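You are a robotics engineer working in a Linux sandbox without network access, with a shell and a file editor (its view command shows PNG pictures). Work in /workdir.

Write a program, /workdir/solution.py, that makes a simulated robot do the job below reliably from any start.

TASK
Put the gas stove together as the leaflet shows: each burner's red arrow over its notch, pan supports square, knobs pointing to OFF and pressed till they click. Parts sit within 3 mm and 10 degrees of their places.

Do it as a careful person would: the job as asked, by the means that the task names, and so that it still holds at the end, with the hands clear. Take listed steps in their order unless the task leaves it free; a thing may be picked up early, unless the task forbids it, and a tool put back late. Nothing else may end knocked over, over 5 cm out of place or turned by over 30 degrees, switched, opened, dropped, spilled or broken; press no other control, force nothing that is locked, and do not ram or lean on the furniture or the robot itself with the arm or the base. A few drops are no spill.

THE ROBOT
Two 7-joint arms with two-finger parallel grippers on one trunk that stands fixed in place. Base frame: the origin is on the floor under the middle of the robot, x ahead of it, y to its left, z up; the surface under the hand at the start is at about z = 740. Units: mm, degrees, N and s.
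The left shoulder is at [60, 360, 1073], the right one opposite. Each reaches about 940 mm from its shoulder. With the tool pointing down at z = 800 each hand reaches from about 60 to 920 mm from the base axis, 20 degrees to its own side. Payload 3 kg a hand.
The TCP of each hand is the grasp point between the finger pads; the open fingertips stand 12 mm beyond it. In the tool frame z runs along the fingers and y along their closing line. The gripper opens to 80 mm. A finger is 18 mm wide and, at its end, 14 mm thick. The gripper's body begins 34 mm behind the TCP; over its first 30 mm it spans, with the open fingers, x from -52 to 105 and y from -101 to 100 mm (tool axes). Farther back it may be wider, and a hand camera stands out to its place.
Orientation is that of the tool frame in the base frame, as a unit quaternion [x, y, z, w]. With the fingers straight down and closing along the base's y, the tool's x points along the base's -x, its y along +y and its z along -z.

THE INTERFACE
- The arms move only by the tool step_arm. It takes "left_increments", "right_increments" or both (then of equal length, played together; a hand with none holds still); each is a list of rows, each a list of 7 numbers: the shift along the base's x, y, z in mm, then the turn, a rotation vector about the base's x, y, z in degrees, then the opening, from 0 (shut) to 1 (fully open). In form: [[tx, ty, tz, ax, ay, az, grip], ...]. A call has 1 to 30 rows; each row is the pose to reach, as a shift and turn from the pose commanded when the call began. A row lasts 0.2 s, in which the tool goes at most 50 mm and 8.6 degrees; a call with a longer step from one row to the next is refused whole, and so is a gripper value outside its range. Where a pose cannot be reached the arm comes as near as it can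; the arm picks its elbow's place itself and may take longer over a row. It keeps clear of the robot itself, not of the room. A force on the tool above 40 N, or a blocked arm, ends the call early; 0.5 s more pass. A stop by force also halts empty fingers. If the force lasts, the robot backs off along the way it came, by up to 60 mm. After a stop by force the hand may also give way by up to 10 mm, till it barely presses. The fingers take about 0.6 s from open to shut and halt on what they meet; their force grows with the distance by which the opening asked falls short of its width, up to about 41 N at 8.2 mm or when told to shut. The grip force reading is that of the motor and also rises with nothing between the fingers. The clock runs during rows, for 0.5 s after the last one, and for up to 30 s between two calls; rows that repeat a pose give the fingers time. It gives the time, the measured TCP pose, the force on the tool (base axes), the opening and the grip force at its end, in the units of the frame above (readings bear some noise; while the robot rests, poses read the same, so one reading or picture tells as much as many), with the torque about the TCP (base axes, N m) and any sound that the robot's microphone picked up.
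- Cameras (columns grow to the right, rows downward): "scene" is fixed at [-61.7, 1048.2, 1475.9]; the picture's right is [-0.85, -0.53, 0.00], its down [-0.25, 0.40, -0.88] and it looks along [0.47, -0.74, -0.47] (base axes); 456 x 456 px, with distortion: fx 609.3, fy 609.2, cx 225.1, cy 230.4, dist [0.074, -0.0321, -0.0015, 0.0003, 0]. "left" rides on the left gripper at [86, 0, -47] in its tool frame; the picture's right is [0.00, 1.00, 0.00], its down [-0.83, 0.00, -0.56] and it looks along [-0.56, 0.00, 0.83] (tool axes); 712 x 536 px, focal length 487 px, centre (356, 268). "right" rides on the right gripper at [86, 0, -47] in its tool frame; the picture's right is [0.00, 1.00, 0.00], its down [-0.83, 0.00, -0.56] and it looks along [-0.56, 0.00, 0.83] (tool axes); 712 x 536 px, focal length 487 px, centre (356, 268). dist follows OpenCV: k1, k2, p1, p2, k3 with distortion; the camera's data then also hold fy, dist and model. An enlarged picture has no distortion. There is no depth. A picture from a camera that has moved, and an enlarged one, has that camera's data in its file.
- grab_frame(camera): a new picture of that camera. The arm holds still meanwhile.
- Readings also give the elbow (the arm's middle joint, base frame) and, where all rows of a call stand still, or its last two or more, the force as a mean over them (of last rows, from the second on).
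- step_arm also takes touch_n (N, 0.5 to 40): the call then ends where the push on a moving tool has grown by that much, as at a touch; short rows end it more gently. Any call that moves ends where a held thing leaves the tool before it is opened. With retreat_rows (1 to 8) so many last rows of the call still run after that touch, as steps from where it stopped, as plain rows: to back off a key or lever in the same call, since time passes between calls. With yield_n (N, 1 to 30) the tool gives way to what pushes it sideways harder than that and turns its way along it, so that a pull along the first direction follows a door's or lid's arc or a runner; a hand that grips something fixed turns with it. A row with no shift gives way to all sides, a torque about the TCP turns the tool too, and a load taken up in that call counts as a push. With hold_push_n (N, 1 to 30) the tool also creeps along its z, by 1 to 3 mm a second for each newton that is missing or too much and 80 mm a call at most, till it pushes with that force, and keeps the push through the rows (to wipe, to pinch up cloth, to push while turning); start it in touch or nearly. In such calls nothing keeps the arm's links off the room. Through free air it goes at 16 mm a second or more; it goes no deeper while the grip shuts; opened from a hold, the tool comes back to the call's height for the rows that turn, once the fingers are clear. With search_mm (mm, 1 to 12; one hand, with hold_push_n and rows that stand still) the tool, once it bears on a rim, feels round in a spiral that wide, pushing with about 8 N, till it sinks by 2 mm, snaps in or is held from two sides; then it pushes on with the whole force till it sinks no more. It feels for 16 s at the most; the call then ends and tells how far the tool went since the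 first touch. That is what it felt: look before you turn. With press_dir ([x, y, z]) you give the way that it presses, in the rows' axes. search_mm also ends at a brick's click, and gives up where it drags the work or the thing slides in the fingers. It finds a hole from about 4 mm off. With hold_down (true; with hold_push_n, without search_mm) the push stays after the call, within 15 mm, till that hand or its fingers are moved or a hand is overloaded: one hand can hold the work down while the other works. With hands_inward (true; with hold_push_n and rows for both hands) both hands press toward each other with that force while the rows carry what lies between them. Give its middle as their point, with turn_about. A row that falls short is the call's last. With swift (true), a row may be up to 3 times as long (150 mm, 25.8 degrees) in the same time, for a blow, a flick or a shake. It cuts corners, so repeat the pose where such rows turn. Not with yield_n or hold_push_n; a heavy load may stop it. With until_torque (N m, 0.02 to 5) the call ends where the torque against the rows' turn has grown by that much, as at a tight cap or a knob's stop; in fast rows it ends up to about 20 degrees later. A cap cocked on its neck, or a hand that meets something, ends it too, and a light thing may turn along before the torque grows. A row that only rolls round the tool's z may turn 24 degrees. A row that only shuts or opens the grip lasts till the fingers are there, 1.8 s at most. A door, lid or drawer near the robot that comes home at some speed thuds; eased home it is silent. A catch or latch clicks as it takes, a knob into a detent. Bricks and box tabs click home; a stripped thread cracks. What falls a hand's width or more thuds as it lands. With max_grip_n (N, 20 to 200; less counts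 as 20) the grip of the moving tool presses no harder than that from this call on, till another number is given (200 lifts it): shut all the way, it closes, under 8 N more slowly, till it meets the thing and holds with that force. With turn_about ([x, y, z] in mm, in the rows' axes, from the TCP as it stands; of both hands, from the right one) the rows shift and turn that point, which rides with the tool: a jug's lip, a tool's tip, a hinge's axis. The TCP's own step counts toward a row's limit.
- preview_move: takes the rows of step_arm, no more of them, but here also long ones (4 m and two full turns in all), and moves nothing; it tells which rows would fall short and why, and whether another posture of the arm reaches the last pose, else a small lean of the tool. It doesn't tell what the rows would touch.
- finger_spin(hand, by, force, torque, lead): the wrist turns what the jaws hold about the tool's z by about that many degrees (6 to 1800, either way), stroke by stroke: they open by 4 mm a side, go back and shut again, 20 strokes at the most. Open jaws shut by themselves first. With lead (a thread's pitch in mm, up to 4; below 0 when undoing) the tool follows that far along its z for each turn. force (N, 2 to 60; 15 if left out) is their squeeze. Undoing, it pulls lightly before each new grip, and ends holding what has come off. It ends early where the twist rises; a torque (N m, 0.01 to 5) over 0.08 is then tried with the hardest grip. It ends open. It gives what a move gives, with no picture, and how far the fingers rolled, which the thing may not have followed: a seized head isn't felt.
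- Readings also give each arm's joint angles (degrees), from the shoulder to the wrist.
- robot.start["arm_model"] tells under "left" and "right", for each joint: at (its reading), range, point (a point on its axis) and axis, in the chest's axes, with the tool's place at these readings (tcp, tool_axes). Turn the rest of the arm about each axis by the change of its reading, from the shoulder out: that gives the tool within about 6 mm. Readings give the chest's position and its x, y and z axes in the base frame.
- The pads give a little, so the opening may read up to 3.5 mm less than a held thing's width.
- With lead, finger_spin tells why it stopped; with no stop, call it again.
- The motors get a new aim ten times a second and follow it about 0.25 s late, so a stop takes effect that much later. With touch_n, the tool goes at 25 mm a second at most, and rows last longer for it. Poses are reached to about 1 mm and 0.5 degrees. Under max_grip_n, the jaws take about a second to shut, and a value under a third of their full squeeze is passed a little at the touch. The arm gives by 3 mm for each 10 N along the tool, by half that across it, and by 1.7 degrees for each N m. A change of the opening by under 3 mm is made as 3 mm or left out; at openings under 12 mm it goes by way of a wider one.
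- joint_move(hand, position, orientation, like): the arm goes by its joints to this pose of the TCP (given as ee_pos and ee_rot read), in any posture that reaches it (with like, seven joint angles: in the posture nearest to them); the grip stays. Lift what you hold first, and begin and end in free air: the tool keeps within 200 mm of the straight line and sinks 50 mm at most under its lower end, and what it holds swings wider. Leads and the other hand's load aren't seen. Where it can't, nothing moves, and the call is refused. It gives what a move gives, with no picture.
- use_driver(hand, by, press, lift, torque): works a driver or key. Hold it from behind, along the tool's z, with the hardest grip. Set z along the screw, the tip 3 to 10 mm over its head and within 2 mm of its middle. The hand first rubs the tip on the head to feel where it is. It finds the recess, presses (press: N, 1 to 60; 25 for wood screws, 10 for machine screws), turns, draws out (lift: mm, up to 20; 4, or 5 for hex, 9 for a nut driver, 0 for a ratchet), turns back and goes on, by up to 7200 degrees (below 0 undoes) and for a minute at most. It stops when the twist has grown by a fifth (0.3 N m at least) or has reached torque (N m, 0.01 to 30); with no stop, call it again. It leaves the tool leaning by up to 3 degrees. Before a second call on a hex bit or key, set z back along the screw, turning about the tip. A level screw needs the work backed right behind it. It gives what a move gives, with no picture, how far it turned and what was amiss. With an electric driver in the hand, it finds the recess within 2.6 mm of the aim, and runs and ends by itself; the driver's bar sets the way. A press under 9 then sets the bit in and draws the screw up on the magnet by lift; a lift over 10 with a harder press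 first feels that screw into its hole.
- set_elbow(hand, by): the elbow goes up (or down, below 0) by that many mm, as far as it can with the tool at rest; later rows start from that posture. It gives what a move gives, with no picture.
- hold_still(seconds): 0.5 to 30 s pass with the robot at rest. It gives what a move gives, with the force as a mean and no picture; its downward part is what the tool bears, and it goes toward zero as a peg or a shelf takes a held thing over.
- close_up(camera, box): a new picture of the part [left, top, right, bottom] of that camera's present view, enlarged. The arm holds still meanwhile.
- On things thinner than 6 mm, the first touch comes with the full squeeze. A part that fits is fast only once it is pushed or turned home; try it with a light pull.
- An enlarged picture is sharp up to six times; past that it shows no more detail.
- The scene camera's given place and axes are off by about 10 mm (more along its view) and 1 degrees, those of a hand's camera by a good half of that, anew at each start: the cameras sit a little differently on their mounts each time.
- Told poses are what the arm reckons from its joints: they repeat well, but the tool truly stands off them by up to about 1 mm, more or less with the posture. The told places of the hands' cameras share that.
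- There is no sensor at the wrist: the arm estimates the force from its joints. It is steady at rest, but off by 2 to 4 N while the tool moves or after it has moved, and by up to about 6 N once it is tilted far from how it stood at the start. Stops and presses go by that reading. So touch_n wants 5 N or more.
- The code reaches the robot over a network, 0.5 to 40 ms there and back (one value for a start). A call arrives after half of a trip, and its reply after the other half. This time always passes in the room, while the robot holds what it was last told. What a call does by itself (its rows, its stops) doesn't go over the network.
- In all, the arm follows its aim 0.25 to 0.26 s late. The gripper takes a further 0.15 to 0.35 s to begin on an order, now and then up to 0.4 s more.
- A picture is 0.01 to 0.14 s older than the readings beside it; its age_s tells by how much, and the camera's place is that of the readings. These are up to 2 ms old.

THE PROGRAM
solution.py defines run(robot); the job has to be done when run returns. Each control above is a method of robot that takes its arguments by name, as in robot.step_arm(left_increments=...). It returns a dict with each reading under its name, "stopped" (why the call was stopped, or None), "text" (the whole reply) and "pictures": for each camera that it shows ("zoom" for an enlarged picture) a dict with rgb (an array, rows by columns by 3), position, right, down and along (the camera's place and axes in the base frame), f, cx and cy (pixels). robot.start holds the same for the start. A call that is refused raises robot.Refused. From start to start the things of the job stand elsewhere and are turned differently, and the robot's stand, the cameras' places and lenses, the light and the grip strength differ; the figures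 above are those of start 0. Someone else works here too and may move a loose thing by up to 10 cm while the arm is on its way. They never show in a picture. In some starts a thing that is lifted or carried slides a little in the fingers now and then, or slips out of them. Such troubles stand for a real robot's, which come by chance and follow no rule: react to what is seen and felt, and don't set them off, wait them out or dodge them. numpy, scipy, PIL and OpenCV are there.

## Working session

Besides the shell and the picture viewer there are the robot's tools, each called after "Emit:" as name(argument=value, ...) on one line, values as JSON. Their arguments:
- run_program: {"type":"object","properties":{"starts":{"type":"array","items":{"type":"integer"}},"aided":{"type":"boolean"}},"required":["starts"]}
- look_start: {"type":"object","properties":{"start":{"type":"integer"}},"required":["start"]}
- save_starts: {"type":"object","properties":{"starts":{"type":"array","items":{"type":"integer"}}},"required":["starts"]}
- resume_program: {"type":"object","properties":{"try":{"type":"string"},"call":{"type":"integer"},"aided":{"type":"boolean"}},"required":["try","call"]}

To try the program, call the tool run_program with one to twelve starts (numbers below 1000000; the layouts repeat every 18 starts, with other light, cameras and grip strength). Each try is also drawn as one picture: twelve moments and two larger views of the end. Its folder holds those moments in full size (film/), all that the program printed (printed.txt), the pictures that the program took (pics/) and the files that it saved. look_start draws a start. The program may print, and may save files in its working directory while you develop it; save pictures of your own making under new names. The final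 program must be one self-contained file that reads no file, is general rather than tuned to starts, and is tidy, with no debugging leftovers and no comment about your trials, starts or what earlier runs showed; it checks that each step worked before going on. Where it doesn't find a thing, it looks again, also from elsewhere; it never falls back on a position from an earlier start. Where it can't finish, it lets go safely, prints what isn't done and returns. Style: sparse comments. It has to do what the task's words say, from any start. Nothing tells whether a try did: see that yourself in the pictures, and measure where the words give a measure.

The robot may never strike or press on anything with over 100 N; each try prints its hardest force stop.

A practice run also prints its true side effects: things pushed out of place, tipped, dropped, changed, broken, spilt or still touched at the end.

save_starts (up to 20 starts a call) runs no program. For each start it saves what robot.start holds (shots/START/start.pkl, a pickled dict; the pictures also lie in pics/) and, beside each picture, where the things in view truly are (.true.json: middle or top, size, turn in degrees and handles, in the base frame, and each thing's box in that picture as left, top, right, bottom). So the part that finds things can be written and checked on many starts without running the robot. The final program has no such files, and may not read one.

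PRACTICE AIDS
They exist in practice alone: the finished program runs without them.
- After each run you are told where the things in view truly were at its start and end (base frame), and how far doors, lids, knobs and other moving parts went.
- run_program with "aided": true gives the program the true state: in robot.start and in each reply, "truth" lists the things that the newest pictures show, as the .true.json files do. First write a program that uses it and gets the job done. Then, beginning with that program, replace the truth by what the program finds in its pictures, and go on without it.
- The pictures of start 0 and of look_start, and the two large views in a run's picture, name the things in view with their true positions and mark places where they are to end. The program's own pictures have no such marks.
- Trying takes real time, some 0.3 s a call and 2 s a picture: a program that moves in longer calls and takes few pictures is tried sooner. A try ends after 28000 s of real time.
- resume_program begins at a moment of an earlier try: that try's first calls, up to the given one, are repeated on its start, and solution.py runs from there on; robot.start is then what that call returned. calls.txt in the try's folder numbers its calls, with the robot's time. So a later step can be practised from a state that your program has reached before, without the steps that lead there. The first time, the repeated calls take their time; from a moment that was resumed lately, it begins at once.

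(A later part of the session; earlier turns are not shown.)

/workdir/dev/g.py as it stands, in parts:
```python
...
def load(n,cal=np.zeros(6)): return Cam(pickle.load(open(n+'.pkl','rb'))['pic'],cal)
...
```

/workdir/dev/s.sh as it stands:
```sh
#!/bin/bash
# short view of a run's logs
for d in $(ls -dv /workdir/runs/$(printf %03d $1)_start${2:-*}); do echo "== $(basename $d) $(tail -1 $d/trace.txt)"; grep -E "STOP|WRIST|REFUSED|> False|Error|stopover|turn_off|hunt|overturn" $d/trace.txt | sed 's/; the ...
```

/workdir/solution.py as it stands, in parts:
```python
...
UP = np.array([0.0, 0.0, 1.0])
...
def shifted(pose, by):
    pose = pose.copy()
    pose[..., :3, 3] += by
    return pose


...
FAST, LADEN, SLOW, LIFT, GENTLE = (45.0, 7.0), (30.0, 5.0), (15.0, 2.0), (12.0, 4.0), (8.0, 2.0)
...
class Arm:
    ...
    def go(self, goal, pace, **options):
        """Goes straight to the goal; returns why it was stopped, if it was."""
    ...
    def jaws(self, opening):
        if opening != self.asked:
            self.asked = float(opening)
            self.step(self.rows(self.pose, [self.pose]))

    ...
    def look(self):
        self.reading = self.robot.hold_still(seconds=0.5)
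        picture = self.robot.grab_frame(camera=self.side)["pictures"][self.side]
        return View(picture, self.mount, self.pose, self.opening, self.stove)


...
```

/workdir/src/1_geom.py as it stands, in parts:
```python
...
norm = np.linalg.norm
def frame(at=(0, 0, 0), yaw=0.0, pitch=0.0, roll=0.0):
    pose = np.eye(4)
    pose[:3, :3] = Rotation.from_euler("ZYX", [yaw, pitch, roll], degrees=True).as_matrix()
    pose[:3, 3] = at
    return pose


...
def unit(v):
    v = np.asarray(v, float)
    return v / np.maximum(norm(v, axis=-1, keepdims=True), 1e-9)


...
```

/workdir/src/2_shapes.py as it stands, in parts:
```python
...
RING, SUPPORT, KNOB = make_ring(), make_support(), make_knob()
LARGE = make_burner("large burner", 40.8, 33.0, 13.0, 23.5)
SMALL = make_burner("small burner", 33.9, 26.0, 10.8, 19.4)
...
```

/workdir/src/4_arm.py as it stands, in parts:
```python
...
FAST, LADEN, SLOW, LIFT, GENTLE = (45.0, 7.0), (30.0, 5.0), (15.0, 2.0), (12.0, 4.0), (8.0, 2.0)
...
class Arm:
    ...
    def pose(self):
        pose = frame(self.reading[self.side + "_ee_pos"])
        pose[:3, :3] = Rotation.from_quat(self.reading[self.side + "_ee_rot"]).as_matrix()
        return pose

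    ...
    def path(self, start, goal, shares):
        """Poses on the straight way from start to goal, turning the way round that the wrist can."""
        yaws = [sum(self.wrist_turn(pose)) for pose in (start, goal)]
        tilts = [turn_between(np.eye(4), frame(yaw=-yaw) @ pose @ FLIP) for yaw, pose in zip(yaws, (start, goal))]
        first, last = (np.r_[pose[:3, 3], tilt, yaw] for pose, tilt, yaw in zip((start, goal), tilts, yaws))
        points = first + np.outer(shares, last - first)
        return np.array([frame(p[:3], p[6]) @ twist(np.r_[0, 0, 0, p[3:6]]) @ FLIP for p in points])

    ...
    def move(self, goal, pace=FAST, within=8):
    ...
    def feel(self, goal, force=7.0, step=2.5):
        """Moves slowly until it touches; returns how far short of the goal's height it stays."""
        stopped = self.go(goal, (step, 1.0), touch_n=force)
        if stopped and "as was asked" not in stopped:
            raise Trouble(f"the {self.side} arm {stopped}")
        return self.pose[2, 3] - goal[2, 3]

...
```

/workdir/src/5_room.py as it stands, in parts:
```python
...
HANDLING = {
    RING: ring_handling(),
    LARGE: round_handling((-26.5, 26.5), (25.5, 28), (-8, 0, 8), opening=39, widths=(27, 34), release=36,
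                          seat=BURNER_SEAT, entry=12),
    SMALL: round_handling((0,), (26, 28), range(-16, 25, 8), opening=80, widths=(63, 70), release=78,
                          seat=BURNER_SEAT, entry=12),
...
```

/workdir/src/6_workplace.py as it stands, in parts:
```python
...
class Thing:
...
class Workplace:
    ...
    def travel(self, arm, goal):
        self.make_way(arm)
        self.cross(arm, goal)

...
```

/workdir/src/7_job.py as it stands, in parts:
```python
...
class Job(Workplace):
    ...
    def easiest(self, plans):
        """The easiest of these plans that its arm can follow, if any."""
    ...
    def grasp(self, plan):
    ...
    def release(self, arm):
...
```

```bash
cd /workdir && dev/s.sh 15; sed -n '/advance large/,$p' runs/015_start43/trace.txt | cut -c1-200 | head -40; echo; grep -B12 -A12 "let_go" runs/015_start35/trace.txt | cut -c1-200
```

```text
== 015_start35  603 475  END real 589s
 488 384   stopover knob[469.3 -172.4 739.3 y-163.7 l0.1] -1
 488 387   stopover -> plan(9.6 left knob[469.3 -172.4 739.3 y-163.7 l0.1] pick<469.3 -172.4 762.3 y-4 p-16 r-0> end<429.6 -229.8 763.1 y20 p-16 r0>)
 504 396   approach -> False
knob: the fingers did not close on the knob
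== 015_start36  562 465  END real 560s
 370 302   stopover knob[466.1 -78.8 739.7 y-147.7 l0.0] 1
 370 306   stopover -> plan(9.2 left knob[466.1 -78.8 739.7 y-147.7 l0.0] pick<466.1 -78.8 762.7 y-8 p-8 r-0> end<430.3 -230.2 762.9 y20 p-8 r-0>)
== 015_start37  527 422  END real 525s
== 015_start38  516 410  END real 494s
== 015_start39  524 417  END real 510s
== 015_start40  518 416  END real 511s
== 015_start41  552 438  END real 539s
 261 209   approach -> False
== 015_start42  565 440  END real 555s
 166 135   approach -> False
 272 219   WRIST right [9.9, 21.7, -7.8, 150.5, -38.9, 2.0, 71.0]
 273 220   WRIST right [9.9, 21.7, -7.9, 150.5, -38.9, 1.9, 71.0]
== 015_start43  514 398  END real 451s
 215 172    STOP row 4 (right hand): SLIP [450.2, 22.2, 871.1] 11.2 0.0 4
no loose large burner was found
not done: the left large burner
not done: the right small burner
not done: the left pan support
not done: the right pan support
not done: the left knob
not done: the right knob
== 015_start44  544 431  END real 529s
== 015_start45  530 426  END real 524s
== 015_start46  528 412  END real 515s
 195 159  advance large burner 1
 195 160   direct -> plan(5.8 right large burner[471.8 39.1 739.0 y129.0 l0.0] pick<451.2 22.4 764.5 y129 p0 r-0> end<722.6 -97.5 841.0 y180 p-0 r0>)
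 203 164    fit large burner (V164) [470.9 39.2 740.4 y128.9 l0.1] 0.88 c0.31 err [-1.1  0.3  0.4] y-0 tl0
 203 164    fit knob (V164) [469.9 41.4 741.4 y-10.5 l0.0] 0.41 c0.06 err [-27.1 156.4   1.4] y81 tl0
 207 167    fit large burner (V164 V167) [471.0 39.2 740.4 y128.9 l0.1] 0.87 c0.16 err [-1.   0.2  0.4] y-0 tl0
 207 167    agree 0.91
 207 167   approach -> True
 211 169   feel short -0.4 lat [-0.4  0.2] F [-0.1, 0.1, -0.3]  q [24, 34, 18, 125, -26, 24, -66]
 212 170   shut 31.0 42.8
 213 171   lower right [722.7 -71.0 815.5 y179.9 l0.0] ..
 215 172    STOP stopped in row 4 (right hand): the held thing left the tool; the commanded pose is now the measured one [450.2, 22.2, 871.1] 11.2 0.0 4
 215 172   let_go right True
 216 173    ['heard: thud, thud, thud'] [2.4, 1.8, 1.1] [0.5, 0.6, -0.7]
 227 179    fit knob (V179) [496.9 -115.4 739.7 y-89.6 l0.0] 0.62 c1.31 err [-0.1 -0.4 -0.2] y1 tl0
 227 179    fit knob (V179) [469.1 -184.6 739.6 y-92.5 l0.0] 0.61 c1.34 err [ 0.1 -0.6 -0.4] y1 tl0
 380 294  advance large burner 1
 514 398  END real 451s

 441 339    feel short 3.8 lat [ 0.3 -0. ] F [1.2, 0.8, 2.2] touch q [55, 40, -12, 96, 11, 45, -7]
 449 350    ['heard: snap'] [-5.9, 7.9, 25.5] [0.4, -0.5, 2.5]
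 452 352  advance knob 1
 457 360    fit knob (V356 V360) [544.7 -116.9 810.2 y-0.6 l1.3] 0.71 c1.36 err [-0.1  0.   0.3] y0 tl0
 457 360   inspect -> True
 457 360  advance knob -1
 457 361   direct -> plan(5.4 left knob[469.1 -172.5 739.8 y-164.2 l0.0] pick<469.1 -172.5 762.8 y176 p8 r0> end<545.0 -183.0 833.9 y-20 p8 r0>)
 465 365    fit knob (V365) [469.3 -172.4 739.3 y-163.7 l0.0] 0.76 c1.05 err [ 0.3  0.6 -0.6] y-1 tl0
 468 368    fit knob (V365 V368) [469.3 -172.4 739.3 y-163.7 l0.1] 0.76 c0.52 err [63.3 54.6 -0.7] y6 tl0
 468 368   approach -> True
 475 373   feel short 0.1 lat [ 0.  -0.1] F [-0.4, 0.7, 1.0]  q [46, 46, 7, 100, -22, 31, -114]
 477 374   shut 0.0 16.7
 477 374   let_go left False
 479 376  advance knob -1
 479 377    preview left hand would fall short: row 4, 5, 6, 7 (row 4: joint 7 at its end (1 is at the shoulder); short by 1.0 mm and 52.0 degrees; another posture of the arm reaches the last pose)
 488 380    preview right hand would fall short: row 10, 11 (row 10: joint 2, 7 at its end (1 is at the shoulder); short by 3.0 mm and 53.0 degrees; another posture of the arm reaches the last pose)
 488 381    preview right hand would fall short: row 4, 5, 6, 7 (row 4: joint 7 at its end (1 is at the shoulder); short by 14.0 mm and 37.0 degrees; another posture of the arm reaches the last pose)
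 488 382    preview left hand would fall short: row 4, 5, 6, 7 (row 4: joint 7 at its end (1 is at the shoulder); short by 52.0 mm and 81.0 degrees; another posture of the arm reaches the last pose)
 488 383    preview left hand would fall short: row 4, 5, 6, 7 (row 4: joint 7 at its end (1 is at the shoulder); short by 43.0 mm and 67.0 degrees; another posture of the arm reaches the last pose)
 488 384    preview right hand would fall short: row 7, 8, 9, 10, 11 (row 7: joint 5, 6 at its end (1 is at the shoulder); short by 14.0 mm and 217.0 degrees; another posture of the arm reaches the la
 488 384   stopover knob[469.3 -172.4 739.3 y-163.7 l0.1] -1
 488 385    preview left hand would fall short: row 4, 5, 6, 7 (row 4: joint 7 at its end (1 is at the shoulder); short by 41.0 mm and 64.0 degrees; another posture of the arm reaches the last pose)
 488 386    preview left hand would fall short: row 4, 5, 6, 7 (row 4: joint 7 at its end (1 is at the shoulder); short by 43.0 mm and 68.0 degrees; another posture of the arm reaches the last pose)
 488 387   stopover -> plan(9.6 left knob[469.3 -172.4 739.3 y-163.7 l0.1] pick<469.3 -172.4 762.3 y-4 p-16 r-0> end<429.6 -229.8 763.1 y20 p-16 r0>)
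 495 391    fit knob (V391) [471.0 -171.4 740.3 y86.1 l0.1] 0.11 c0.09 err [65.1 55.6  0.3] y-104 tl0
```

View /workdir/runs/015_start43/film.png

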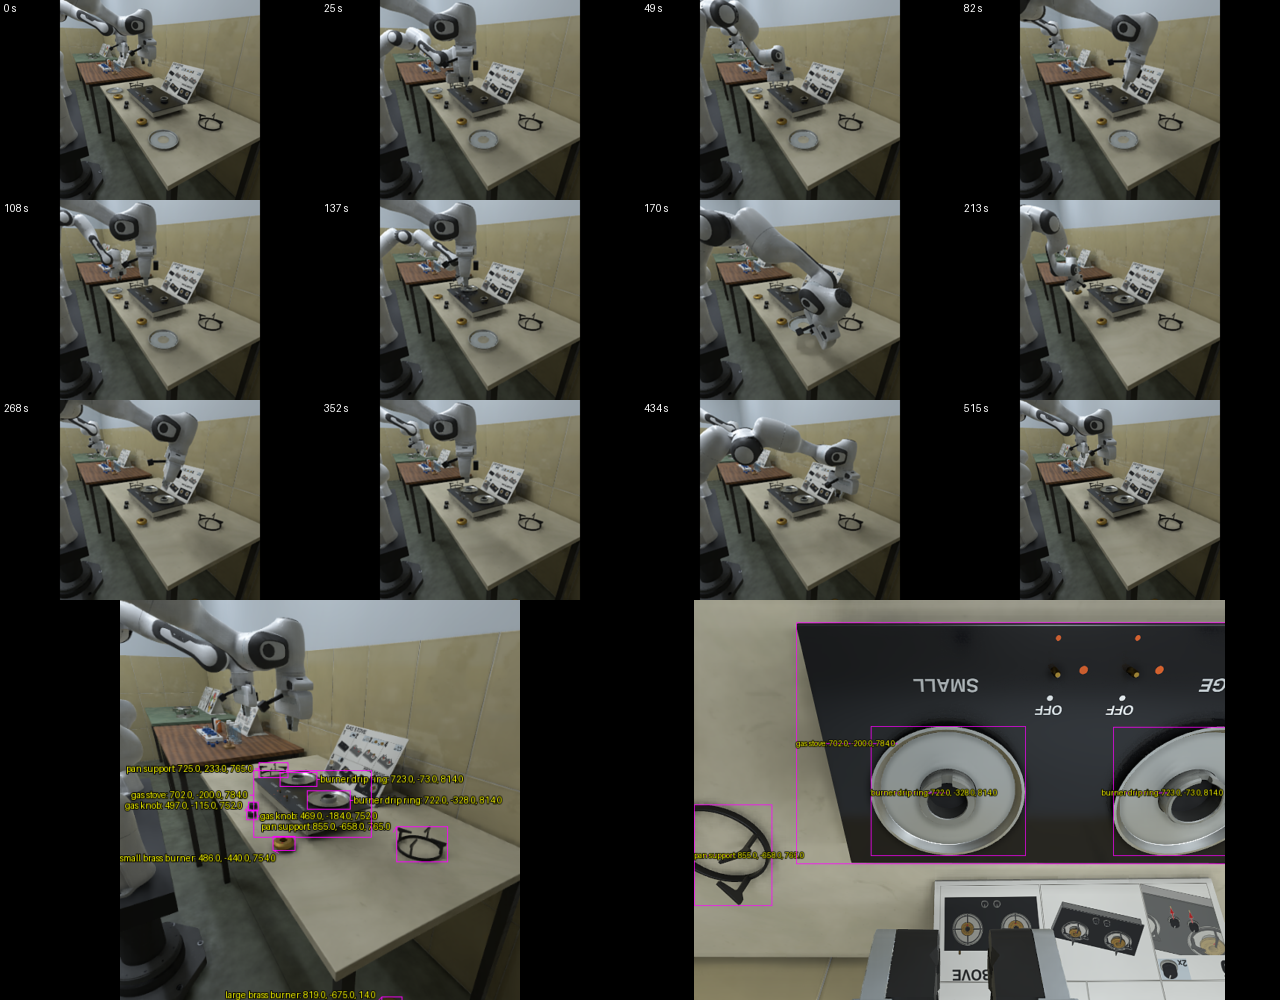

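```bash
cd /workdir && sed -n 165,176p runs/015_start43/calls.txt | cut -c1-420; grep -A14 "advance large\|complete (large" runs/012_start6/printed.txt | cut -c1-170 | head -24; grep -B9 -A6 "left the tool" runs/013_start20/trace.txt | cut -c1-170
```

```text
165 205.7 s step_arm
166 206.8 s hold_still
167 206.8 s grab_frame
168 208.0 s step_arm
169 210.6 s step_arm
170 211.7 s step_arm
171 213.4 s step_arm
172 214.8 s step_arm
173 215.8 s step_arm
174 217.4 s step_arm
175 222.9 s step_arm
176 222.9 s preview_move
 195 161   inspect -> True
 195 161  advance large burner 1
 195 162   direct -> plan(6.0 right large burner[449.1 -60.8 738.9 y108.2 l0.0] pick<459.0 -36.2 764.4 y-22 p-0 r0> end<703.2 -54.5 841.8 y50 p-0 r-0>)
 201 166    fit large burner (V166) [449.5 -60.7 740.6 y108.0 l0.1] 0.87 c0.43 err [0.5 0.3 0.6] y0 tl0
 204 169    fit large burner (V166 V169) [449.4 -60.5 740.7 y108.0 l0.2] 0.86 c0.45 err [0.4 0.5 0.7] y0 tl0
 204 169    agree 0.88
 204 169   approach -> True
 209 172    feel short 0.9 lat [-0.8 -0.4] F [1.2, -1.0, -0.5]  q [36, 29, 3, 133, -4, 18, 64]
 210 173    shut 31.1 37.9
 211 174    STOP stopped in row 5 (right hand): the held thing left the tool; the commanded pose is now the measured one [460.0, -36.3, 806.6] 80.1 0.0 6
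 211 174   let_go plan(6.0 right large burner[449.4 -60.5 740.7 y108.0 l0.2] pick<459.0 -36.2 764.4 y-22 p-0 r0> end<703.2 -54.5 841.8 y50 p-0 r-0>) True
 222 181    fit large burner (V181) [451.4 -56.2 739.3 y106.6 l0.0] 0.75 c0.31 err [ 0.4  0.8 -0.7] y1 tl0
 222 181    fit knob (V181) [460.3 -255.7 740.0 y-17.4 l0.0] 0.59 c1.41 err [0.3 1.3 0. ] y-3 tl0
 222 181  advance large burner 1
 228 183   direct -> plan(5.9 right large burner[451.4 -56.2 739.3 y106.6 l0.0] pick<462.0 -31.9 764.8 y-23 p0 r0> end<703.2 -54.5 841.8 y50 p-0 r-0>)
 234 187    fit large burner (V187) [451.9 -56.0 740.5 y106.5 l0.1] 0.87 c0.44 err [0.9 0.9 0.5] y0 tl0
```

```bash
cd /workdir && grep -n -B12 -A14 "left the tool" runs/012_start6/printed.txt | cut -c1-170 | head -40; cat > dev/mkx.sh <<'E'
#!/bin/bash
# experiment build: library + the given script
cd /workdir; cat src/[1-9]_*.py > solution.py; cat $1 >> solution.py
E
chmod +x dev/mkx.sh; cat > dev/e6.py <<'E'

np.set_printoptions(precision=1,suppress=True)
def run(robot):
    robot.start.setdefault('arm_model',{s:{'point':[[60,360*k,0]]} for s,k in(('left',1),('right',-1))})
    a=Arm(robot,'right'); a.asked=39.
    a.jaws(ASK)
    print('open',a.opening,a.reading['right_grip_force'])
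    p=a.pose
    r=a.go(shifted(p,UP*45),LIFT); print(r)
    if not r: r=a.go(shifted(p,UP*106),LADEN); print(r)
    print(a.reading['text'][-300:])
    a.look()
    r=robot.hold_still(seconds=3); print([l for l in r['text'].splitlines() if 'heard' in l])
    r=robot.grab_frame(camera='scene'); print([(t['name'],t['centre'],t['tilt']) for t in r['truth'] if 'large' in t['name']])
ASK=0
E
dev/mkx.sh dev/e6.py
```

```text
48- 174 123   inspect right drip ring[722.8 -227.8 808.4 y0.1 l0.5] -1
49- 179 129    fit drip ring (V126 V129) [722.5 -228.5 808.7 y0.1 l0.1] 0.72  err [0.5 0.6 0.7] y0 tl0
50- 179 129   inspect -> True
51- 179 129  fit_part large burner 1
52- 183 131   direct -> plan(5.3 left large burner[484.2 107.8 739.8 y-146.9 l0.0] pick<476.5 82.5 765.3 y-17 p-0 r0> end<702.4 10.6 841.0 y-50 p0 r-0>)
53- 188 135    fit large burner (V135) [484.5 108.0 739.7 y-146.9 l0.0] 0.88 c0.41 err [-0.5 -0.  -0.3] y0 tl0
54- 188 135    fit knob (V135) [487.6 108.2 739.3 y-159.5 l0.0] 0.36 c0.16 err [ 11.6 116.2  -0.6] y-32 tl0
55- 192 138    fit large burner (V138) [484.2 107.9 740.3 y-147.0 l0.0] 0.89 c0.45 err [-0.8 -0.1  0.3] y0 tl0
56- 192 138   approach -> True
57- 196 141    feel short -0.3 lat [-0.2  0.3] F [1.2, -1.7, 0.9]  q [24, 28, 8, 135, -12, 18, 25]
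58- 197 142    shut 31.3 30.0
59- 199 143   lower left [722.7 27.6 815.5 y-179.9 l0.0] ..
60: 201 144    STOP stopped in row 4 (left hand): the held thing left the tool; the commanded pose is now the measured one [476.8, 83.2, 871.3] 0.0 11.5 4
61-large burner: it slipped from the left hand
62- 201 144   let_go plan(5.3 left large burner[484.2 107.9 740.3 y-147.0 l0.0] pick<476.5 82.5 765.3 y-17 p-0 r0> end<702.4 10.6 841.0 y-50 p0 r-0>) True
63- 206 149    fit large burner (V149) [470.6 -26.2 739.8 y-166.8 l0.0] 0.82 c0.31 err [-0.4 -0.2 -0.2] y0 tl0
64- 206 149  fit_part large burner 1
65- 206 149   stopover large burner[470.6 -26.2 739.8 y-166.8 l0.0] 1
66-no way was found to bring a large burner to its place
67-not done: the left large burner
68-not done: the right small burner
69-not done: the left pan support
70-not done: the right pan support
71-not done: the left knob
72-not done: the right knob
73- 211 150  END real 194s
```

Emit:
resume_program(try="015_start43", call=169, aided=true)

```text
start 43: the program ran to its end; ended at 220 s after 7 calls; force stops 0; side effects: none; picture: runs/016_start43/film.png
truly, at the start (base frame, mm): burner drip ring middle [492.0, 236.0, 746.0], turned 93.0 degrees; large brass burner middle [472.0, 39.0, 754.0], turned -141.0 degrees; pan support middle [725.0, 233.0, 765.0], turned -33.0 degrees; burner drip ring middle [522.0, -645.0, 746.0], turned -90.0 degrees; small brass burner middle [486.0, -440.0, 754.0], turned -36.0 degrees; pan support middle [855.0, -658.0, 765.0], turned -69.0 degrees; gas knob middle [469.0, -184.0, 752.0], turned 177.0 degrees; gas knob middle [497.0, -115.0, 752.0], turned 179.0 degrees; gas stove middle [702.0, -200.0, 784.0], turned -90.0 degrees
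truly, at the end (base frame, mm): burner drip ring middle [723.0, -73.0, 814.0], turned 152.0 degrees; large brass burner middle [467.0, 41.0, 754.0], turned -142.0 degrees; pan support middle [725.0, 233.0, 765.0], turned -33.0 degrees; burner drip ring middle [722.0, -328.0, 814.0], turned -90.0 degrees; small brass burner middle [486.0, -440.0, 754.0], turned -36.0 degrees; pan support middle [855.0, -658.0, 765.0], turned -69.0 degrees; gas knob middle [469.0, -184.0, 752.0], turned 177.0 degrees; gas knob middle [497.0, -115.0, 752.0], turned 179.0 degrees; gas stove middle [702.0, -200.0, 784.0], turned -90.0 degrees
open 31.0 42.9
None
stopped in row 5 (right hand): the held thing left the tool; the commanded pose is now the measured one
t_elbow: [216.9, -272.2, 1345.0]
right joints allow a turn about the tool's z of: [240.0, -160.0]
chest position: [0.2, 0.0, 1073.1]
chest axes: [[1.0, 0.0, 0.0], [0.0, 1.0, 0.0], [0.0, 0.0, 1.0]]
stopped in row 5 (right hand): the held thing left the tool; the commanded pose is now the measured one
[]
[('large brass burner', [467.0, 41.0, 754.0], 0)]
```

```bash
cd /workdir && cat > dev/e6.py <<'E'

np.set_printoptions(precision=1,suppress=True)
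import os
def run(robot):
    n=int(open('/workdir/dev/n.txt').read()) if os.path.exists('/workdir/dev/n.txt') else -1
    try: open('/workdir/dev/n.txt','w').write(str(n+1))
    except Exception as e: print(e)
    print('n',n)
    ask,h=[(0,106.6),(28,106.6),(0,100),(28,100),(0,115),(28,115),(0,90),(28,90),(0,125),(28,125)][n]
    robot.start.setdefault('arm_model',{s:{'point':[[60,360*k,0]]} for s,k in(('left',1),('right',-1))})
    a=Arm(robot,'right'); a.asked=39.
    a.jaws(ask)
    print(ask,h,'open',a.opening,a.reading['right_grip_force'])
    p=a.pose
    r=a.go(shifted(p,UP*45),LIFT)
    if not r: r=a.go(shifted(p,UP*h),LADEN)
    print(r and r[:30],a.pose[2,3]-p[2,3],[l for l in a.reading['text'].splitlines() if 'heard' in l])
    r=robot.hold_still(seconds=3); print([l for l in r['text'].splitlines() if 'heard' in l])
    r=robot.grab_frame(camera='scene'); print([(t['centre'],t['tilt']) for t in r['truth'] if 'large' in t['name']])
E
echo 0 > dev/n.txt; dev/mkx.sh dev/e6.py
```

```text
(no output)
```

Emit:
resume_program(try="015_start43", call=169, aided=true)

```text
start 43: the program ran to its end; ended at 219 s after 5 calls; force stops 0; side effects: stove large is still touched; picture: runs/017_start43/film.png
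truly, at the start (base frame, mm): burner drip ring middle [492.0, 236.0, 746.0], turned 93.0 degrees; large brass burner middle [472.0, 39.0, 754.0], turned -141.0 degrees; pan support middle [725.0, 233.0, 765.0], turned -33.0 degrees; burner drip ring middle [522.0, -645.0, 746.0], turned -90.0 degrees; small brass burner middle [486.0, -440.0, 754.0], turned -36.0 degrees; pan support middle [855.0, -658.0, 765.0], turned -69.0 degrees; gas knob middle [469.0, -184.0, 752.0], turned 177.0 degrees; gas knob middle [497.0, -115.0, 752.0], turned 179.0 degrees; gas stove middle [702.0, -200.0, 784.0], turned -90.0 degrees
truly, at the end (base frame, mm): burner drip ring middle [723.0, -73.0, 814.0], turned 152.0 degrees; large brass burner middle [470.0, 39.0, 861.0], turned -140.0 degrees; pan support middle [725.0, 233.0, 765.0], turned -33.0 degrees; burner drip ring middle [722.0, -328.0, 814.0], turned -90.0 degrees; small brass burner middle [486.0, -440.0, 754.0], turned -36.0 degrees; pan support middle [855.0, -658.0, 765.0], turned -69.0 degrees; gas knob middle [469.0, -184.0, 752.0], turned 177.0 degrees; gas knob middle [497.0, -115.0, 752.0], turned 179.0 degrees; gas stove middle [702.0, -200.0, 784.0], turned -90.0 degrees
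n 0
0 106.6 open 31.0 42.9
None 107.30000000000007 []
[]
[([470.0, 39.0, 861.0], 0)]
```

Emit:
resume_program(try="015_start43", call=169, aided=true)

```text
start 43: the program ran to its end; ended at 218 s after 5 calls; force stops 0; side effects: stove large is still touched; picture: runs/018_start43/film.png
truly, at the start (base frame, mm): burner drip ring middle [492.0, 236.0, 746.0], turned 93.0 degrees; large brass burner middle [472.0, 39.0, 754.0], turned -141.0 degrees; pan support middle [725.0, 233.0, 765.0], turned -33.0 degrees; burner drip ring middle [522.0, -645.0, 746.0], turned -90.0 degrees; small brass burner middle [486.0, -440.0, 754.0], turned -36.0 degrees; pan support middle [855.0, -658.0, 765.0], turned -69.0 degrees; gas knob middle [469.0, -184.0, 752.0], turned 177.0 degrees; gas knob middle [497.0, -115.0, 752.0], turned 179.0 degrees; gas stove middle [702.0, -200.0, 784.0], turned -90.0 degrees
truly, at the end (base frame, mm): burner drip ring middle [723.0, -73.0, 814.0], turned 152.0 degrees; large brass burner middle [470.0, 38.0, 860.0], turned -140.0 degrees; pan support middle [725.0, 233.0, 765.0], turned -33.0 degrees; burner drip ring middle [722.0, -328.0, 814.0], turned -90.0 degrees; small brass burner middle [486.0, -440.0, 754.0], turned -36.0 degrees; pan support middle [855.0, -658.0, 765.0], turned -69.0 degrees; gas knob middle [469.0, -184.0, 752.0], turned 177.0 degrees; gas knob middle [497.0, -115.0, 752.0], turned 179.0 degrees; gas stove middle [702.0, -200.0, 784.0], turned -90.0 degrees
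n 1
28 106.6 open 31.3 21.6
None 106.0 []
[]
[([470.0, 38.0, 860.0], 0)]
```

Emit:
resume_program(try="015_start43", call=169, aided=true)

```text
start 43: the program ran to its end; ended at 218 s after 5 calls; force stops 0; side effects: stove large is still touched; picture: runs/019_start43/film.png
truly, at the start (base frame, mm): burner drip ring middle [492.0, 236.0, 746.0], turned 93.0 degrees; large brass burner middle [472.0, 39.0, 754.0], turned -141.0 degrees; pan support middle [725.0, 233.0, 765.0], turned -33.0 degrees; burner drip ring middle [522.0, -645.0, 746.0], turned -90.0 degrees; small brass burner middle [486.0, -440.0, 754.0], turned -36.0 degrees; pan support middle [855.0, -658.0, 765.0], turned -69.0 degrees; gas knob middle [469.0, -184.0, 752.0], turned 177.0 degrees; gas knob middle [497.0, -115.0, 752.0], turned 179.0 degrees; gas stove middle [702.0, -200.0, 784.0], turned -90.0 degrees
truly, at the end (base frame, mm): burner drip ring middle [723.0, -73.0, 814.0], turned 152.0 degrees; large brass burner middle [471.0, 39.0, 854.0], turned -140.0 degrees; pan support middle [725.0, 233.0, 765.0], turned -33.0 degrees; burner drip ring middle [722.0, -328.0, 814.0], turned -90.0 degrees; small brass burner middle [486.0, -440.0, 754.0], turned -36.0 degrees; pan support middle [855.0, -658.0, 765.0], turned -69.0 degrees; gas knob middle [469.0, -184.0, 752.0], turned 177.0 degrees; gas knob middle [497.0, -115.0, 752.0], turned 179.0 degrees; gas stove middle [702.0, -200.0, 784.0], turned -90.0 degrees
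n 2
0 100 open 31.0 42.9
None 99.90000000000009 []
[]
[([471.0, 39.0, 854.0], 0)]
```

Emit:
resume_program(try="015_start43", call=169, aided=true)

```text
start 43: the program ran to its end; ended at 218 s after 5 calls; force stops 0; side effects: stove large is still touched; picture: runs/020_start43/film.png
truly, at the start (base frame, mm): burner drip ring middle [492.0, 236.0, 746.0], turned 93.0 degrees; large brass burner middle [472.0, 39.0, 754.0], turned -141.0 degrees; pan support middle [725.0, 233.0, 765.0], turned -33.0 degrees; burner drip ring middle [522.0, -645.0, 746.0], turned -90.0 degrees; small brass burner middle [486.0, -440.0, 754.0], turned -36.0 degrees; pan support middle [855.0, -658.0, 765.0], turned -69.0 degrees; gas knob middle [469.0, -184.0, 752.0], turned 177.0 degrees; gas knob middle [497.0, -115.0, 752.0], turned 179.0 degrees; gas stove middle [702.0, -200.0, 784.0], turned -90.0 degrees
truly, at the end (base frame, mm): burner drip ring middle [723.0, -73.0, 814.0], turned 152.0 degrees; large brass burner middle [470.0, 39.0, 854.0], turned -140.0 degrees; pan support middle [725.0, 233.0, 765.0], turned -33.0 degrees; burner drip ring middle [722.0, -328.0, 814.0], turned -90.0 degrees; small brass burner middle [486.0, -440.0, 754.0], turned -36.0 degrees; pan support middle [855.0, -658.0, 765.0], turned -69.0 degrees; gas knob middle [469.0, -184.0, 752.0], turned 177.0 degrees; gas knob middle [497.0, -115.0, 752.0], turned 179.0 degrees; gas stove middle [702.0, -200.0, 784.0], turned -90.0 degrees
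n 3
28 100 open 31.3 21.6
None 99.90000000000009 []
[]
[([470.0, 39.0, 854.0], 0)]
```

Emit:
resume_program(try="015_start43", call=169, aided=true)

```text
start 43: the program ran to its end; ended at 219 s after 5 calls; force stops 0; side effects: stove large is still touched; picture: runs/021_start43/film.png
truly, at the start (base frame, mm): burner drip ring middle [492.0, 236.0, 746.0], turned 93.0 degrees; large brass burner middle [472.0, 39.0, 754.0], turned -141.0 degrees; pan support middle [725.0, 233.0, 765.0], turned -33.0 degrees; burner drip ring middle [522.0, -645.0, 746.0], turned -90.0 degrees; small brass burner middle [486.0, -440.0, 754.0], turned -36.0 degrees; pan support middle [855.0, -658.0, 765.0], turned -69.0 degrees; gas knob middle [469.0, -184.0, 752.0], turned 177.0 degrees; gas knob middle [497.0, -115.0, 752.0], turned 179.0 degrees; gas stove middle [702.0, -200.0, 784.0], turned -90.0 degrees
truly, at the end (base frame, mm): burner drip ring middle [723.0, -73.0, 814.0], turned 152.0 degrees; large brass burner middle [470.0, 39.0, 869.0], turned -140.0 degrees; pan support middle [725.0, 233.0, 765.0], turned -33.0 degrees; burner drip ring middle [722.0, -328.0, 814.0], turned -90.0 degrees; small brass burner middle [486.0, -440.0, 754.0], turned -36.0 degrees; pan support middle [855.0, -658.0, 765.0], turned -69.0 degrees; gas knob middle [469.0, -184.0, 752.0], turned 177.0 degrees; gas knob middle [497.0, -115.0, 752.0], turned 179.0 degrees; gas stove middle [702.0, -200.0, 784.0], turned -90.0 degrees
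n 4
0 115 open 31.0 42.9
None 114.90000000000009 []
[]
[([470.0, 39.0, 869.0], 0)]
```

Emit:
resume_program(try="015_start43", call=169, aided=true)

```text
start 43: the program ran to its end; ended at 218 s after 5 calls; force stops 0; side effects: none; picture: runs/022_start43/film.png
truly, at the start (base frame, mm): burner drip ring middle [492.0, 236.0, 746.0], turned 93.0 degrees; large brass burner middle [472.0, 39.0, 754.0], turned -141.0 degrees; pan support middle [725.0, 233.0, 765.0], turned -33.0 degrees; burner drip ring middle [522.0, -645.0, 746.0], turned -90.0 degrees; small brass burner middle [486.0, -440.0, 754.0], turned -36.0 degrees; pan support middle [855.0, -658.0, 765.0], turned -69.0 degrees; gas knob middle [469.0, -184.0, 752.0], turned 177.0 degrees; gas knob middle [497.0, -115.0, 752.0], turned 179.0 degrees; gas stove middle [702.0, -200.0, 784.0], turned -90.0 degrees
truly, at the end (base frame, mm): burner drip ring middle [723.0, -73.0, 814.0], turned 152.0 degrees; large brass burner middle [413.0, -6.0, 754.0], turned -143.0 degrees; pan support middle [725.0, 233.0, 765.0], turned -33.0 degrees; burner drip ring middle [722.0, -328.0, 814.0], turned -90.0 degrees; small brass burner middle [486.0, -440.0, 754.0], turned -36.0 degrees; pan support middle [855.0, -658.0, 765.0], turned -69.0 degrees; gas knob middle [469.0, -184.0, 752.0], turned 177.0 degrees; gas knob middle [497.0, -115.0, 752.0], turned 179.0 degrees; gas stove middle [702.0, -200.0, 784.0], turned -90.0 degrees
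n 5
28 115 open 31.3 21.6
stopped in row 5 (right hand): 112.40000000000009 []
[]
[([413.0, -6.0, 754.0], 0)]
```

```bash
cd /workdir && python3 -c "
import json;print(json.dumps(json.load(open('shots/0/pics/000_scene.true.json')))[:900])" ; cat > dev/e7.py <<'E'

np.set_printoptions(precision=0,suppress=True)
_KEY = {RING: ('ring', 0), SUPPORT: ('support', 0), LARGE: ('large', -90), SMALL: ('small', -90), KNOB: ('knob', 90)}
def run(robot):
    out=open('trace.txt','w',buffering=1)
    job=Job(robot); T=robot.start['truth']
    st=[t for t in T if t['name']=='gas stove'][0]['centre']
    job.stove=frame([st[0]-107,st[1],808])
    for a in job.arms.values():
        a.stove=job.stove; a.sockets={s:job.stove@frame([128,128*s,0]) for s in(1,-1)}
    def mk(sh,t): return frame([*t['centre'][:2],740],t['yaw']+_KEY[sh][1])
    for sh,(k,o) in _KEY.items():
        job.things+=[Thing(sh,mk(sh,t)) for t in T if k in t['name']]
    rng=np.random.default_rng(1)
    def see(a):
        r=list(robot.grab_frame(camera=a.side)['truth']); r+=list(robot.grab_frame(camera='scene')['truth']); return r
    todo=[t for t in job.things if t.shape in (KNOB,SMALL,LARGE)]
    n=0
    for rnd in range(12):
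        for th in list(todo):
            sh=th.shape
            plans=[p._replace(cost=p.cost+rng.uniform(0,6)) for a in job.arms.values() for p in job.plans(a,th,th.pose[None],0)]
            plan=job.easiest(plans)
            if not plan: print('noplan',sh.name,file=out); todo.remove(th); continue
            a=plan.arm
            try:
                a.jaws(HANDLING[sh].opening); job.travel(a,shifted(plan.pick,UP*30)); job.grasp(plan); n+=1
                a.move(shifted(plan.pick,UP*45),LIFT); a.move(shifted(plan.pick,UP*105),LADEN); a.move(shifted(plan.pick,UP*10),LADEN)
                a.feel(plan.pick); job.release(a); th.pose[2,3]=740
            except Trouble as e:
                h=a.pose[2,3]-plan.pick[2,3]; a.load=None; a.jaws(HANDLING[sh].opening); a.go(shifted(plan.pick,UP*200),FAST)
                if th not in job.things: job.things.append(th)
                c=[t for t in see(a) if _KEY[sh][0] in t['name'] and not any(o is not th and o.shape is sh and norm(o.pose[:2,3]-t['centre'][:2])<4 for o in job.things)]
                if not c: print(n,sh.name,e,'h%.0f'%h,'LOST',file=out); todo.remove(th); continue
                t=min(c,key=lambda t:norm(th.pose[:2,3]-t['centre'][:2])); d=np.array(t['centre'][:2])-th.pose[:2,3]
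                side=unit((plan.pick-th.pose)[:2,3]) if sh is LARGE else unit(plan.pick[:2,0])
                print(n,sh.name,str(e)[:10],'h%.0f'%h,'pitch%.0f'%np.degrees(np.arcsin(plan.pick[2,0])),'along %.0f across %.0f'%(d@side,d@[-side[1],side[0]]),'z',t['centre'][2],'tilt',t['tilt'],file=out)
                th.pose=mk(sh,t)
                if t['tilt']>5 or t['centre'][2]<700 or t['centre'][2]>760: todo.remove(th)
    print('lifts',n,file=out)
E
dev/mkx.sh dev/e7.py
```

```text
{"time_s": 0.0, "things": [{"name": "burner drip ring", "centre": [537.0, 312.0, 746.0], "size": [160.0, 160.0, 12.0], "yaw": 48.0, "tilt": 0, "foot_top_z": [740.0, 752.0], "box": [120, 302, 205, 356]}, {"name": "large brass burner", "centre": [421.0, 36.0, 754.0], "size": [82.0, 80.0, 28.0], "yaw": -175.0, "tilt": 0, "foot_top_z": [740.0, 768.0], "box": [264, 262, 302, 286]}, {"name": "pan support", "centre": [802.0, 285.0, 765.0], "size": [152.0, 152.0, 51.0], "yaw": 158.0, "tilt": 0, "foot_top_z": [740.0, 791.0], "box": [34, 250, 105, 303]}, {"name": "burner drip ring", "centre": [501.0, -533.0, 746.0], "size": [160.0, 160.0, 12.0], "yaw": 46.0, "tilt": 0, "foot_top_z": [740.0, 752.0], "box": [323, 166, 378, 191]}, {"name": "small brass burner", "centre": [429.0, -334.0, 754.0], "size": [68.0, 66.0, 28.0], "yaw": -79.0, "tilt": 0, "foot_top_z": [740.0, 768.0], "box": [333, 199, 360, 2
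```

Emit:
run_program(starts=[4,5,6,7,11,14,20,24,34,43], aided=true)

```text
start 4: the program crashed; ended at 588 s after 360 calls; force stops 0; side effects: none; picture: runs/023_start4/film.png
truly, at the start (base frame, mm): burner drip ring middle [586.0, 213.0, 746.0], turned 167.0 degrees; large brass burner middle [470.0, -25.0, 754.0], turned -125.0 degrees; pan support middle [795.0, 161.0, 765.0], turned 13.0 degrees; burner drip ring middle [501.0, -648.0, 746.0], turned -14.0 degrees; small brass burner middle [497.0, -411.0, 754.0], turned -9.0 degrees; pan support middle [727.0, -666.0, 765.0], turned 90.0 degrees; gas knob middle [468.0, -148.0, 752.0], turned 42.0 degrees; gas knob middle [499.0, -330.0, 752.0], turned -133.0 degrees; gas stove middle [702.0, -200.0, 784.0], turned -90.0 degrees
truly, at the end (base frame, mm): burner drip ring middle [586.0, 213.0, 746.0], turned 167.0 degrees; large brass burner middle [468.0, -22.0, 754.0], turned -120.0 degrees; pan support middle [795.0, 161.0, 765.0], turned 13.0 degrees; burner drip ring middle [501.0, -648.0, 746.0], turned -14.0 degrees; small brass burner middle [495.0, -404.0, 754.0], turned -6.0 degrees; pan support middle [727.0, -666.0, 765.0], turned 90.0 degrees; gas knob middle [450.0, -209.0, 752.0], turned 43.0 degrees; gas knob middle [500.0, -329.0, 752.0], turned -129.0 degrees; gas stove middle [702.0, -200.0, 784.0], turned -90.0 degrees
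Traceback (most recent call last):
  File "solution.py", line 1264, in run
    plan=job.easiest(plans)
  File "solution.py", line 973, in easiest
    self.make_way(plan.arm)
    ~~~~~~~~~~~~~^^^^^^^^^^
  File "solution.py", line 797, in make_way
    self.cross(other, other.rest, within=30)
    ~~~~~~~~~~^^^^^^^^^^^^^^^^^^^^^^^^^^^^^^
  File "solution.py", line 814, in cross
    arm.move(pose, pace, within)
    ~~~~~~~~^^^^^^^^^^^^^^^^^^^^
  File "solution.py", line 614, in move
    raise Trouble(f"the {self.side} arm fell short")
<run_path>.Trouble: the right arm fell short

start 5: the program ran to its end; ended at 1175 s after 686 calls; force stops 0; side effects: none; picture: runs/023_start5/film.png
truly, at the start (base frame, mm): burner drip ring middle [498.0, 258.0, 746.0], turned -71.0 degrees; large brass burner middle [427.0, 50.0, 754.0], turned -52.0 degrees; pan support middle [735.0, 217.0, 765.0], turned -113.0 degrees; burner drip ring middle [495.0, -585.0, 746.0], turned -93.0 degrees; small brass burner middle [443.0, -368.0, 754.0], turned -173.0 degrees; pan support middle [726.0, -578.0, 765.0], turned 148.0 degrees; gas knob middle [427.0, -162.0, 752.0], turned 121.0 degrees; gas knob middle [454.0, -278.0, 752.0], turned 55.0 degrees; gas stove middle [652.0, -150.0, 784.0], turned -90.0 degrees
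truly, at the end (base frame, mm): burner drip ring middle [498.0, 258.0, 746.0], turned -71.0 degrees; large brass burner middle [427.0, 55.0, 754.0], turned -53.0 degrees; pan support middle [735.0, 217.0, 765.0], turned -113.0 degrees; burner drip ring middle [495.0, -585.0, 746.0], turned -93.0 degrees; small brass burner middle [446.0, -368.0, 754.0], turned -173.0 degrees; pan support middle [726.0, -578.0, 765.0], turned 148.0 degrees; gas knob middle [426.0, -165.0, 752.0], turned 124.0 degrees; gas knob middle [454.0, -280.0, 752.0], turned 56.0 degrees; gas stove middle [652.0, -150.0, 784.0], turned -90.0 degrees

start 6: the program ran to its end; ended at 1136 s after 685 calls; force stops 0; side effects: none; picture: runs/023_start6/film.png
truly, at the start (base frame, mm): burner drip ring middle [511.0, 311.0, 746.0], turned -78.0 degrees; large brass burner middle [485.0, 108.0, 754.0], turned -57.0 degrees; pan support middle [746.0, 304.0, 765.0], turned -120.0 degrees; burner drip ring middle [532.0, -543.0, 746.0], turned -36.0 degrees; small brass burner middle [477.0, -305.0, 754.0], turned 111.0 degrees; pan support middle [753.0, -551.0, 765.0], turned -3.0 degrees; gas knob middle [476.0, -8.0, 752.0], turned 142.0 degrees; gas knob middle [476.0, -116.0, 752.0], turned 105.0 degrees; gas stove middle [702.0, -100.0, 784.0], turned -90.0 degrees
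truly, at the end (base frame, mm): burner drip ring middle [511.0, 311.0, 746.0], turned -78.0 degrees; large brass burner middle [481.0, 91.0, 754.0], turned -55.0 degrees; pan support middle [746.0, 304.0, 765.0], turned -120.0 degrees; burner drip ring middle [532.0, -543.0, 746.0], turned -36.0 degrees; small brass burner middle [478.0, -305.0, 754.0], turned 110.0 degrees; pan support middle [753.0, -551.0, 765.0], turned -3.0 degrees; gas knob middle [478.0, -8.0, 752.0], turned 142.0 degrees; gas knob middle [477.0, -117.0, 752.0], turned 104.0 degrees; gas stove middle [702.0, -100.0, 784.0], turned -90.0 degrees

start 7: the program ran to its end; ended at 1076 s after 654 calls; force stops 0; side effects: none; picture: runs/023_start7/film.png
truly, at the start (base frame, mm): burner drip ring middle [492.0, 236.0, 746.0], turned 93.0 degrees; large brass burner middle [472.0, 39.0, 754.0], turned -141.0 degrees; pan support middle [725.0, 233.0, 765.0], turned -33.0 degrees; burner drip ring middle [522.0, -645.0, 746.0], turned -90.0 degrees; small brass burner middle [486.0, -440.0, 754.0], turned -36.0 degrees; pan support middle [855.0, -658.0, 765.0], turned -69.0 degrees; gas knob middle [469.0, -184.0, 752.0], turned 177.0 degrees; gas knob middle [497.0, -115.0, 752.0], turned 179.0 degrees; gas stove middle [702.0, -200.0, 784.0], turned -90.0 degrees
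truly, at the end (base frame, mm):

start 11: the program ran to its end; ended at 1038 s after 615 calls; force stops 0; side effects: none; picture: runs/023_start11/film.png
truly, at the start (base frame, mm): burner drip ring middle [535.0, 251.0, 746.0], turned -63.0 degrees; large brass burner middle [385.0, 57.0, 754.0], turned -114.0 degrees; pan support middle [790.0, 291.0, 765.0], turned -117.0 degrees; burner drip ring middle [506.0, -635.0, 746.0], turned 70.0 degrees; small brass burner middle [456.0, -337.0, 754.0], turned -1.0 degrees; pan support middle [732.0, -550.0, 765.0], turned 26.0 degrees; gas knob middle [411.0, -97.0, 752.0], turned -141.0 degrees; gas knob middle [430.0, -191.0, 752.0], turned -147.0 degrees; gas stove middle [652.0, -150.0, 784.0], turned -90.0 degrees
truly, at the end (base frame, mm):

start 14: the program ran to its end; ended at 1140 s after 676 calls; force stops 0; side effects: none; picture: runs/023_start14/film.png
truly, at the start (base frame, mm): burner drip ring middle [472.0, 327.0, 746.0], turned 77.0 degrees; large brass burner middle [429.0, 99.0, 754.0], turned -144.0 degrees; pan support middle [762.0, 260.0, 765.0], turned -171.0 degrees; burner drip ring middle [483.0, -528.0, 746.0], turned -85.0 degrees; small brass burner middle [423.0, -349.0, 754.0], turned -142.0 degrees; pan support middle [682.0, -577.0, 765.0], turned -15.0 degrees; gas knob middle [411.0, -59.0, 752.0], turned -108.0 degrees; gas knob middle [439.0, -168.0, 752.0], turned -26.0 degrees; gas stove middle [652.0, -150.0, 784.0], turned -90.0 degrees; stove leaflet middle [931.0, -197.0, 873.0], turned -85.0 degrees
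truly, at the end (base frame, mm): burner drip ring middle [472.0, 327.0, 746.0], turned 77.0 degrees; large brass burner middle [434.0, 104.0, 754.0], turned -142.0 degrees; pan support middle [762.0, 260.0, 765.0], turned -171.0 degrees; burner drip ring middle [483.0, -528.0, 746.0], turned -85.0 degrees; small brass burner middle [423.0, -353.0, 754.0], turned -146.0 degrees; pan support middle [682.0, -577.0, 765.0], turned -15.0 degrees; gas knob middle [414.0, -59.0, 752.0], turned -108.0 degrees; gas knob middle [442.0, -171.0, 752.0], turned -28.0 degrees; gas stove middle [652.0, -150.0, 784.0], turned -90.0 degrees

start 20: the program ran to its end; ended at 1165 s after 688 calls; force stops 0; side effects: none; picture: runs/023_start20/film.png
truly, at the start (base frame, mm): burner drip ring middle [506.0, 205.0, 746.0], turned -89.0 degrees; large brass burner middle [449.0, -61.0, 754.0], turned -162.0 degrees; pan support middle [772.0, 219.0, 765.0], turned -21.0 degrees; burner drip ring middle [628.0, -639.0, 746.0], turned -87.0 degrees; small brass burner middle [479.0, -381.0, 754.0], turned -126.0 degrees; pan support middle [921.0, -599.0, 765.0], turned -91.0 degrees; gas knob middle [460.0, -257.0, 752.0], turned -104.0 degrees; gas knob middle [636.0, -510.0, 752.0], turned -36.0 degrees; gas stove middle [702.0, -200.0, 784.0], turned -90.0 degrees
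truly, at the end (base frame, mm): burner drip ring middle [506.0, 205.0, 746.0], turned -89.0 degrees; large brass burner middle [444.0, -24.0, 754.0], turned -156.0 degrees; pan support middle [772.0, 219.0, 765.0], turned -21.0 degrees; burner drip ring middle [628.0, -639.0, 746.0], turned -87.0 degrees; small brass burner middle [481.0, -384.0, 754.0], turned -124.0 degrees; pan support middle [921.0, -599.0, 765.0], turned -91.0 degrees; gas knob middle [465.0, -238.0, 757.0], turned 11.0 degrees; gas knob middle [636.0, -509.0, 752.0], turned -35.0 degrees; gas stove middle [702.0, -200.0, 784.0], turned -90.0 degrees; stove leaflet middle [991.0, -232.0, 873.0], turned -86.0 degrees

start 24: the program ran to its end; ended at 1069 s after 674 calls; force stops 0; side effects: none; picture: runs/023_start24/film.png
truly, at the start (base frame, mm): burner drip ring middle [511.0, 311.0, 746.0], turned -78.0 degrees; large brass burner middle [485.0, 108.0, 754.0], turned -57.0 degrees; pan support middle [746.0, 304.0, 765.0], turned -120.0 degrees; burner drip ring middle [532.0, -543.0, 746.0], turned -36.0 degrees; small brass burner middle [477.0, -305.0, 754.0], turned 111.0 degrees; pan support middle [753.0, -551.0, 765.0], turned -3.0 degrees; gas knob middle [476.0, -8.0, 752.0], turned 142.0 degrees; gas knob middle [476.0, -116.0, 752.0], turned 105.0 degrees; gas stove middle [702.0, -100.0, 784.0], turned -90.0 degrees; stove leaflet middle [963.0, -104.0, 873.0], turned -89.0 degrees
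truly, at the end (base frame, mm): burner drip ring middle [511.0, 311.0, 746.0], turned -78.0 degrees; large brass burner middle [507.0, 52.0, 754.0], turned -58.0 degrees; pan support middle [746.0, 304.0, 765.0], turned -120.0 degrees; burner drip ring middle [532.0, -543.0, 746.0], turned -36.0 degrees; small brass burner middle [520.0, -262.0, 754.0], turned 15.0 degrees; pan support middle [753.0, -551.0, 765.0], turned -3.0 degrees; gas knob middle [477.0, -10.0, 752.0], turned 139.0 degrees; gas knob middle [476.0, -115.0, 752.0], turned 105.0 degrees; gas stove middle [702.0, -100.0, 784.0], turned -90.0 degrees

start 34: the program ran to its end; ended at 998 s after 620 calls; force stops 0; side effects: none; picture: runs/023_start34/film.png
truly, at the start (base frame, mm): burner drip ring middle [475.0, 219.0, 746.0], turned -144.0 degrees; large brass burner middle [427.0, -26.0, 754.0], turned 108.0 degrees; pan support middle [734.0, 194.0, 765.0], turned 52.0 degrees; burner drip ring middle [496.0, -724.0, 746.0], turned 21.0 degrees; small brass burner middle [405.0, -469.0, 754.0], turned -32.0 degrees; pan support middle [750.0, -692.0, 765.0], turned -54.0 degrees; gas knob middle [410.0, -210.0, 752.0], turned 80.0 degrees; gas knob middle [469.0, -289.0, 752.0], turned 107.0 degrees; gas stove middle [652.0, -250.0, 784.0], turned -90.0 degrees
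truly, at the end (base frame, mm): burner drip ring middle [475.0, 219.0, 746.0], turned -144.0 degrees; large brass burner middle [423.0, -91.0, 754.0], turned 125.0 degrees; pan support middle [734.0, 194.0, 765.0], turned 52.0 degrees; burner drip ring middle [496.0, -724.0, 746.0], turned 21.0 degrees; small brass burner middle [469.0, -418.0, 754.0], turned -77.0 degrees; pan support middle [750.0, -692.0, 765.0], turned -54.0 degrees; gas knob middle [422.0, -162.0, 757.0], turned 156.0 degrees; gas knob middle [471.0, -288.0, 752.0], turned 107.0 degrees; gas stove middle [652.0, -250.0, 784.0], turned -90.0 degrees; stove leaflet middle [916.0, -210.0, 873.0], turned -88.0 degrees

start 43: the program ran to its end; ended at 1085 s after 655 calls; force stops 1, the hardest at 40 N; side effects: none; picture: runs/023_start43/film.png
truly, at the start (base frame, mm): burner drip ring middle [492.0, 236.0, 746.0], turned 93.0 degrees; large brass burner middle [472.0, 39.0, 754.0], turned -141.0 degrees; pan support middle [725.0, 233.0, 765.0], turned -33.0 degrees; burner drip ring middle [522.0, -645.0, 746.0], turned -90.0 degrees; small brass burner middle [486.0, -440.0, 754.0], turned -36.0 degrees; pan support middle [855.0, -658.0, 765.0], turned -69.0 degrees; gas knob middle [469.0, -184.0, 752.0], turned 177.0 degrees; gas knob middle [497.0, -115.0, 752.0], turned 179.0 degrees; gas stove middle [702.0, -200.0, 784.0], turned -90.0 degrees
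truly, at the end (base frame, mm): burner drip ring middle [492.0, 236.0, 746.0], turned 93.0 degrees; large brass burner middle [474.0, 41.0, 754.0], turned -137.0 degrees; pan support middle [725.0, 233.0, 765.0], turned -33.0 degrees; burner drip ring middle [522.0, -645.0, 746.0], turned -90.0 degrees; small brass burner middle [484.0, -498.0, 754.0], turned -33.0 degrees; pan support middle [855.0, -658.0, 765.0], turned -69.0 degrees; gas knob middle [470.0, -183.0, 752.0], turned -177.0 degrees; gas knob middle [495.0, -117.0, 752.0], turned 176.0 degrees; gas stove middle [702.0, -200.0, 784.0], turned -90.0 degrees
```

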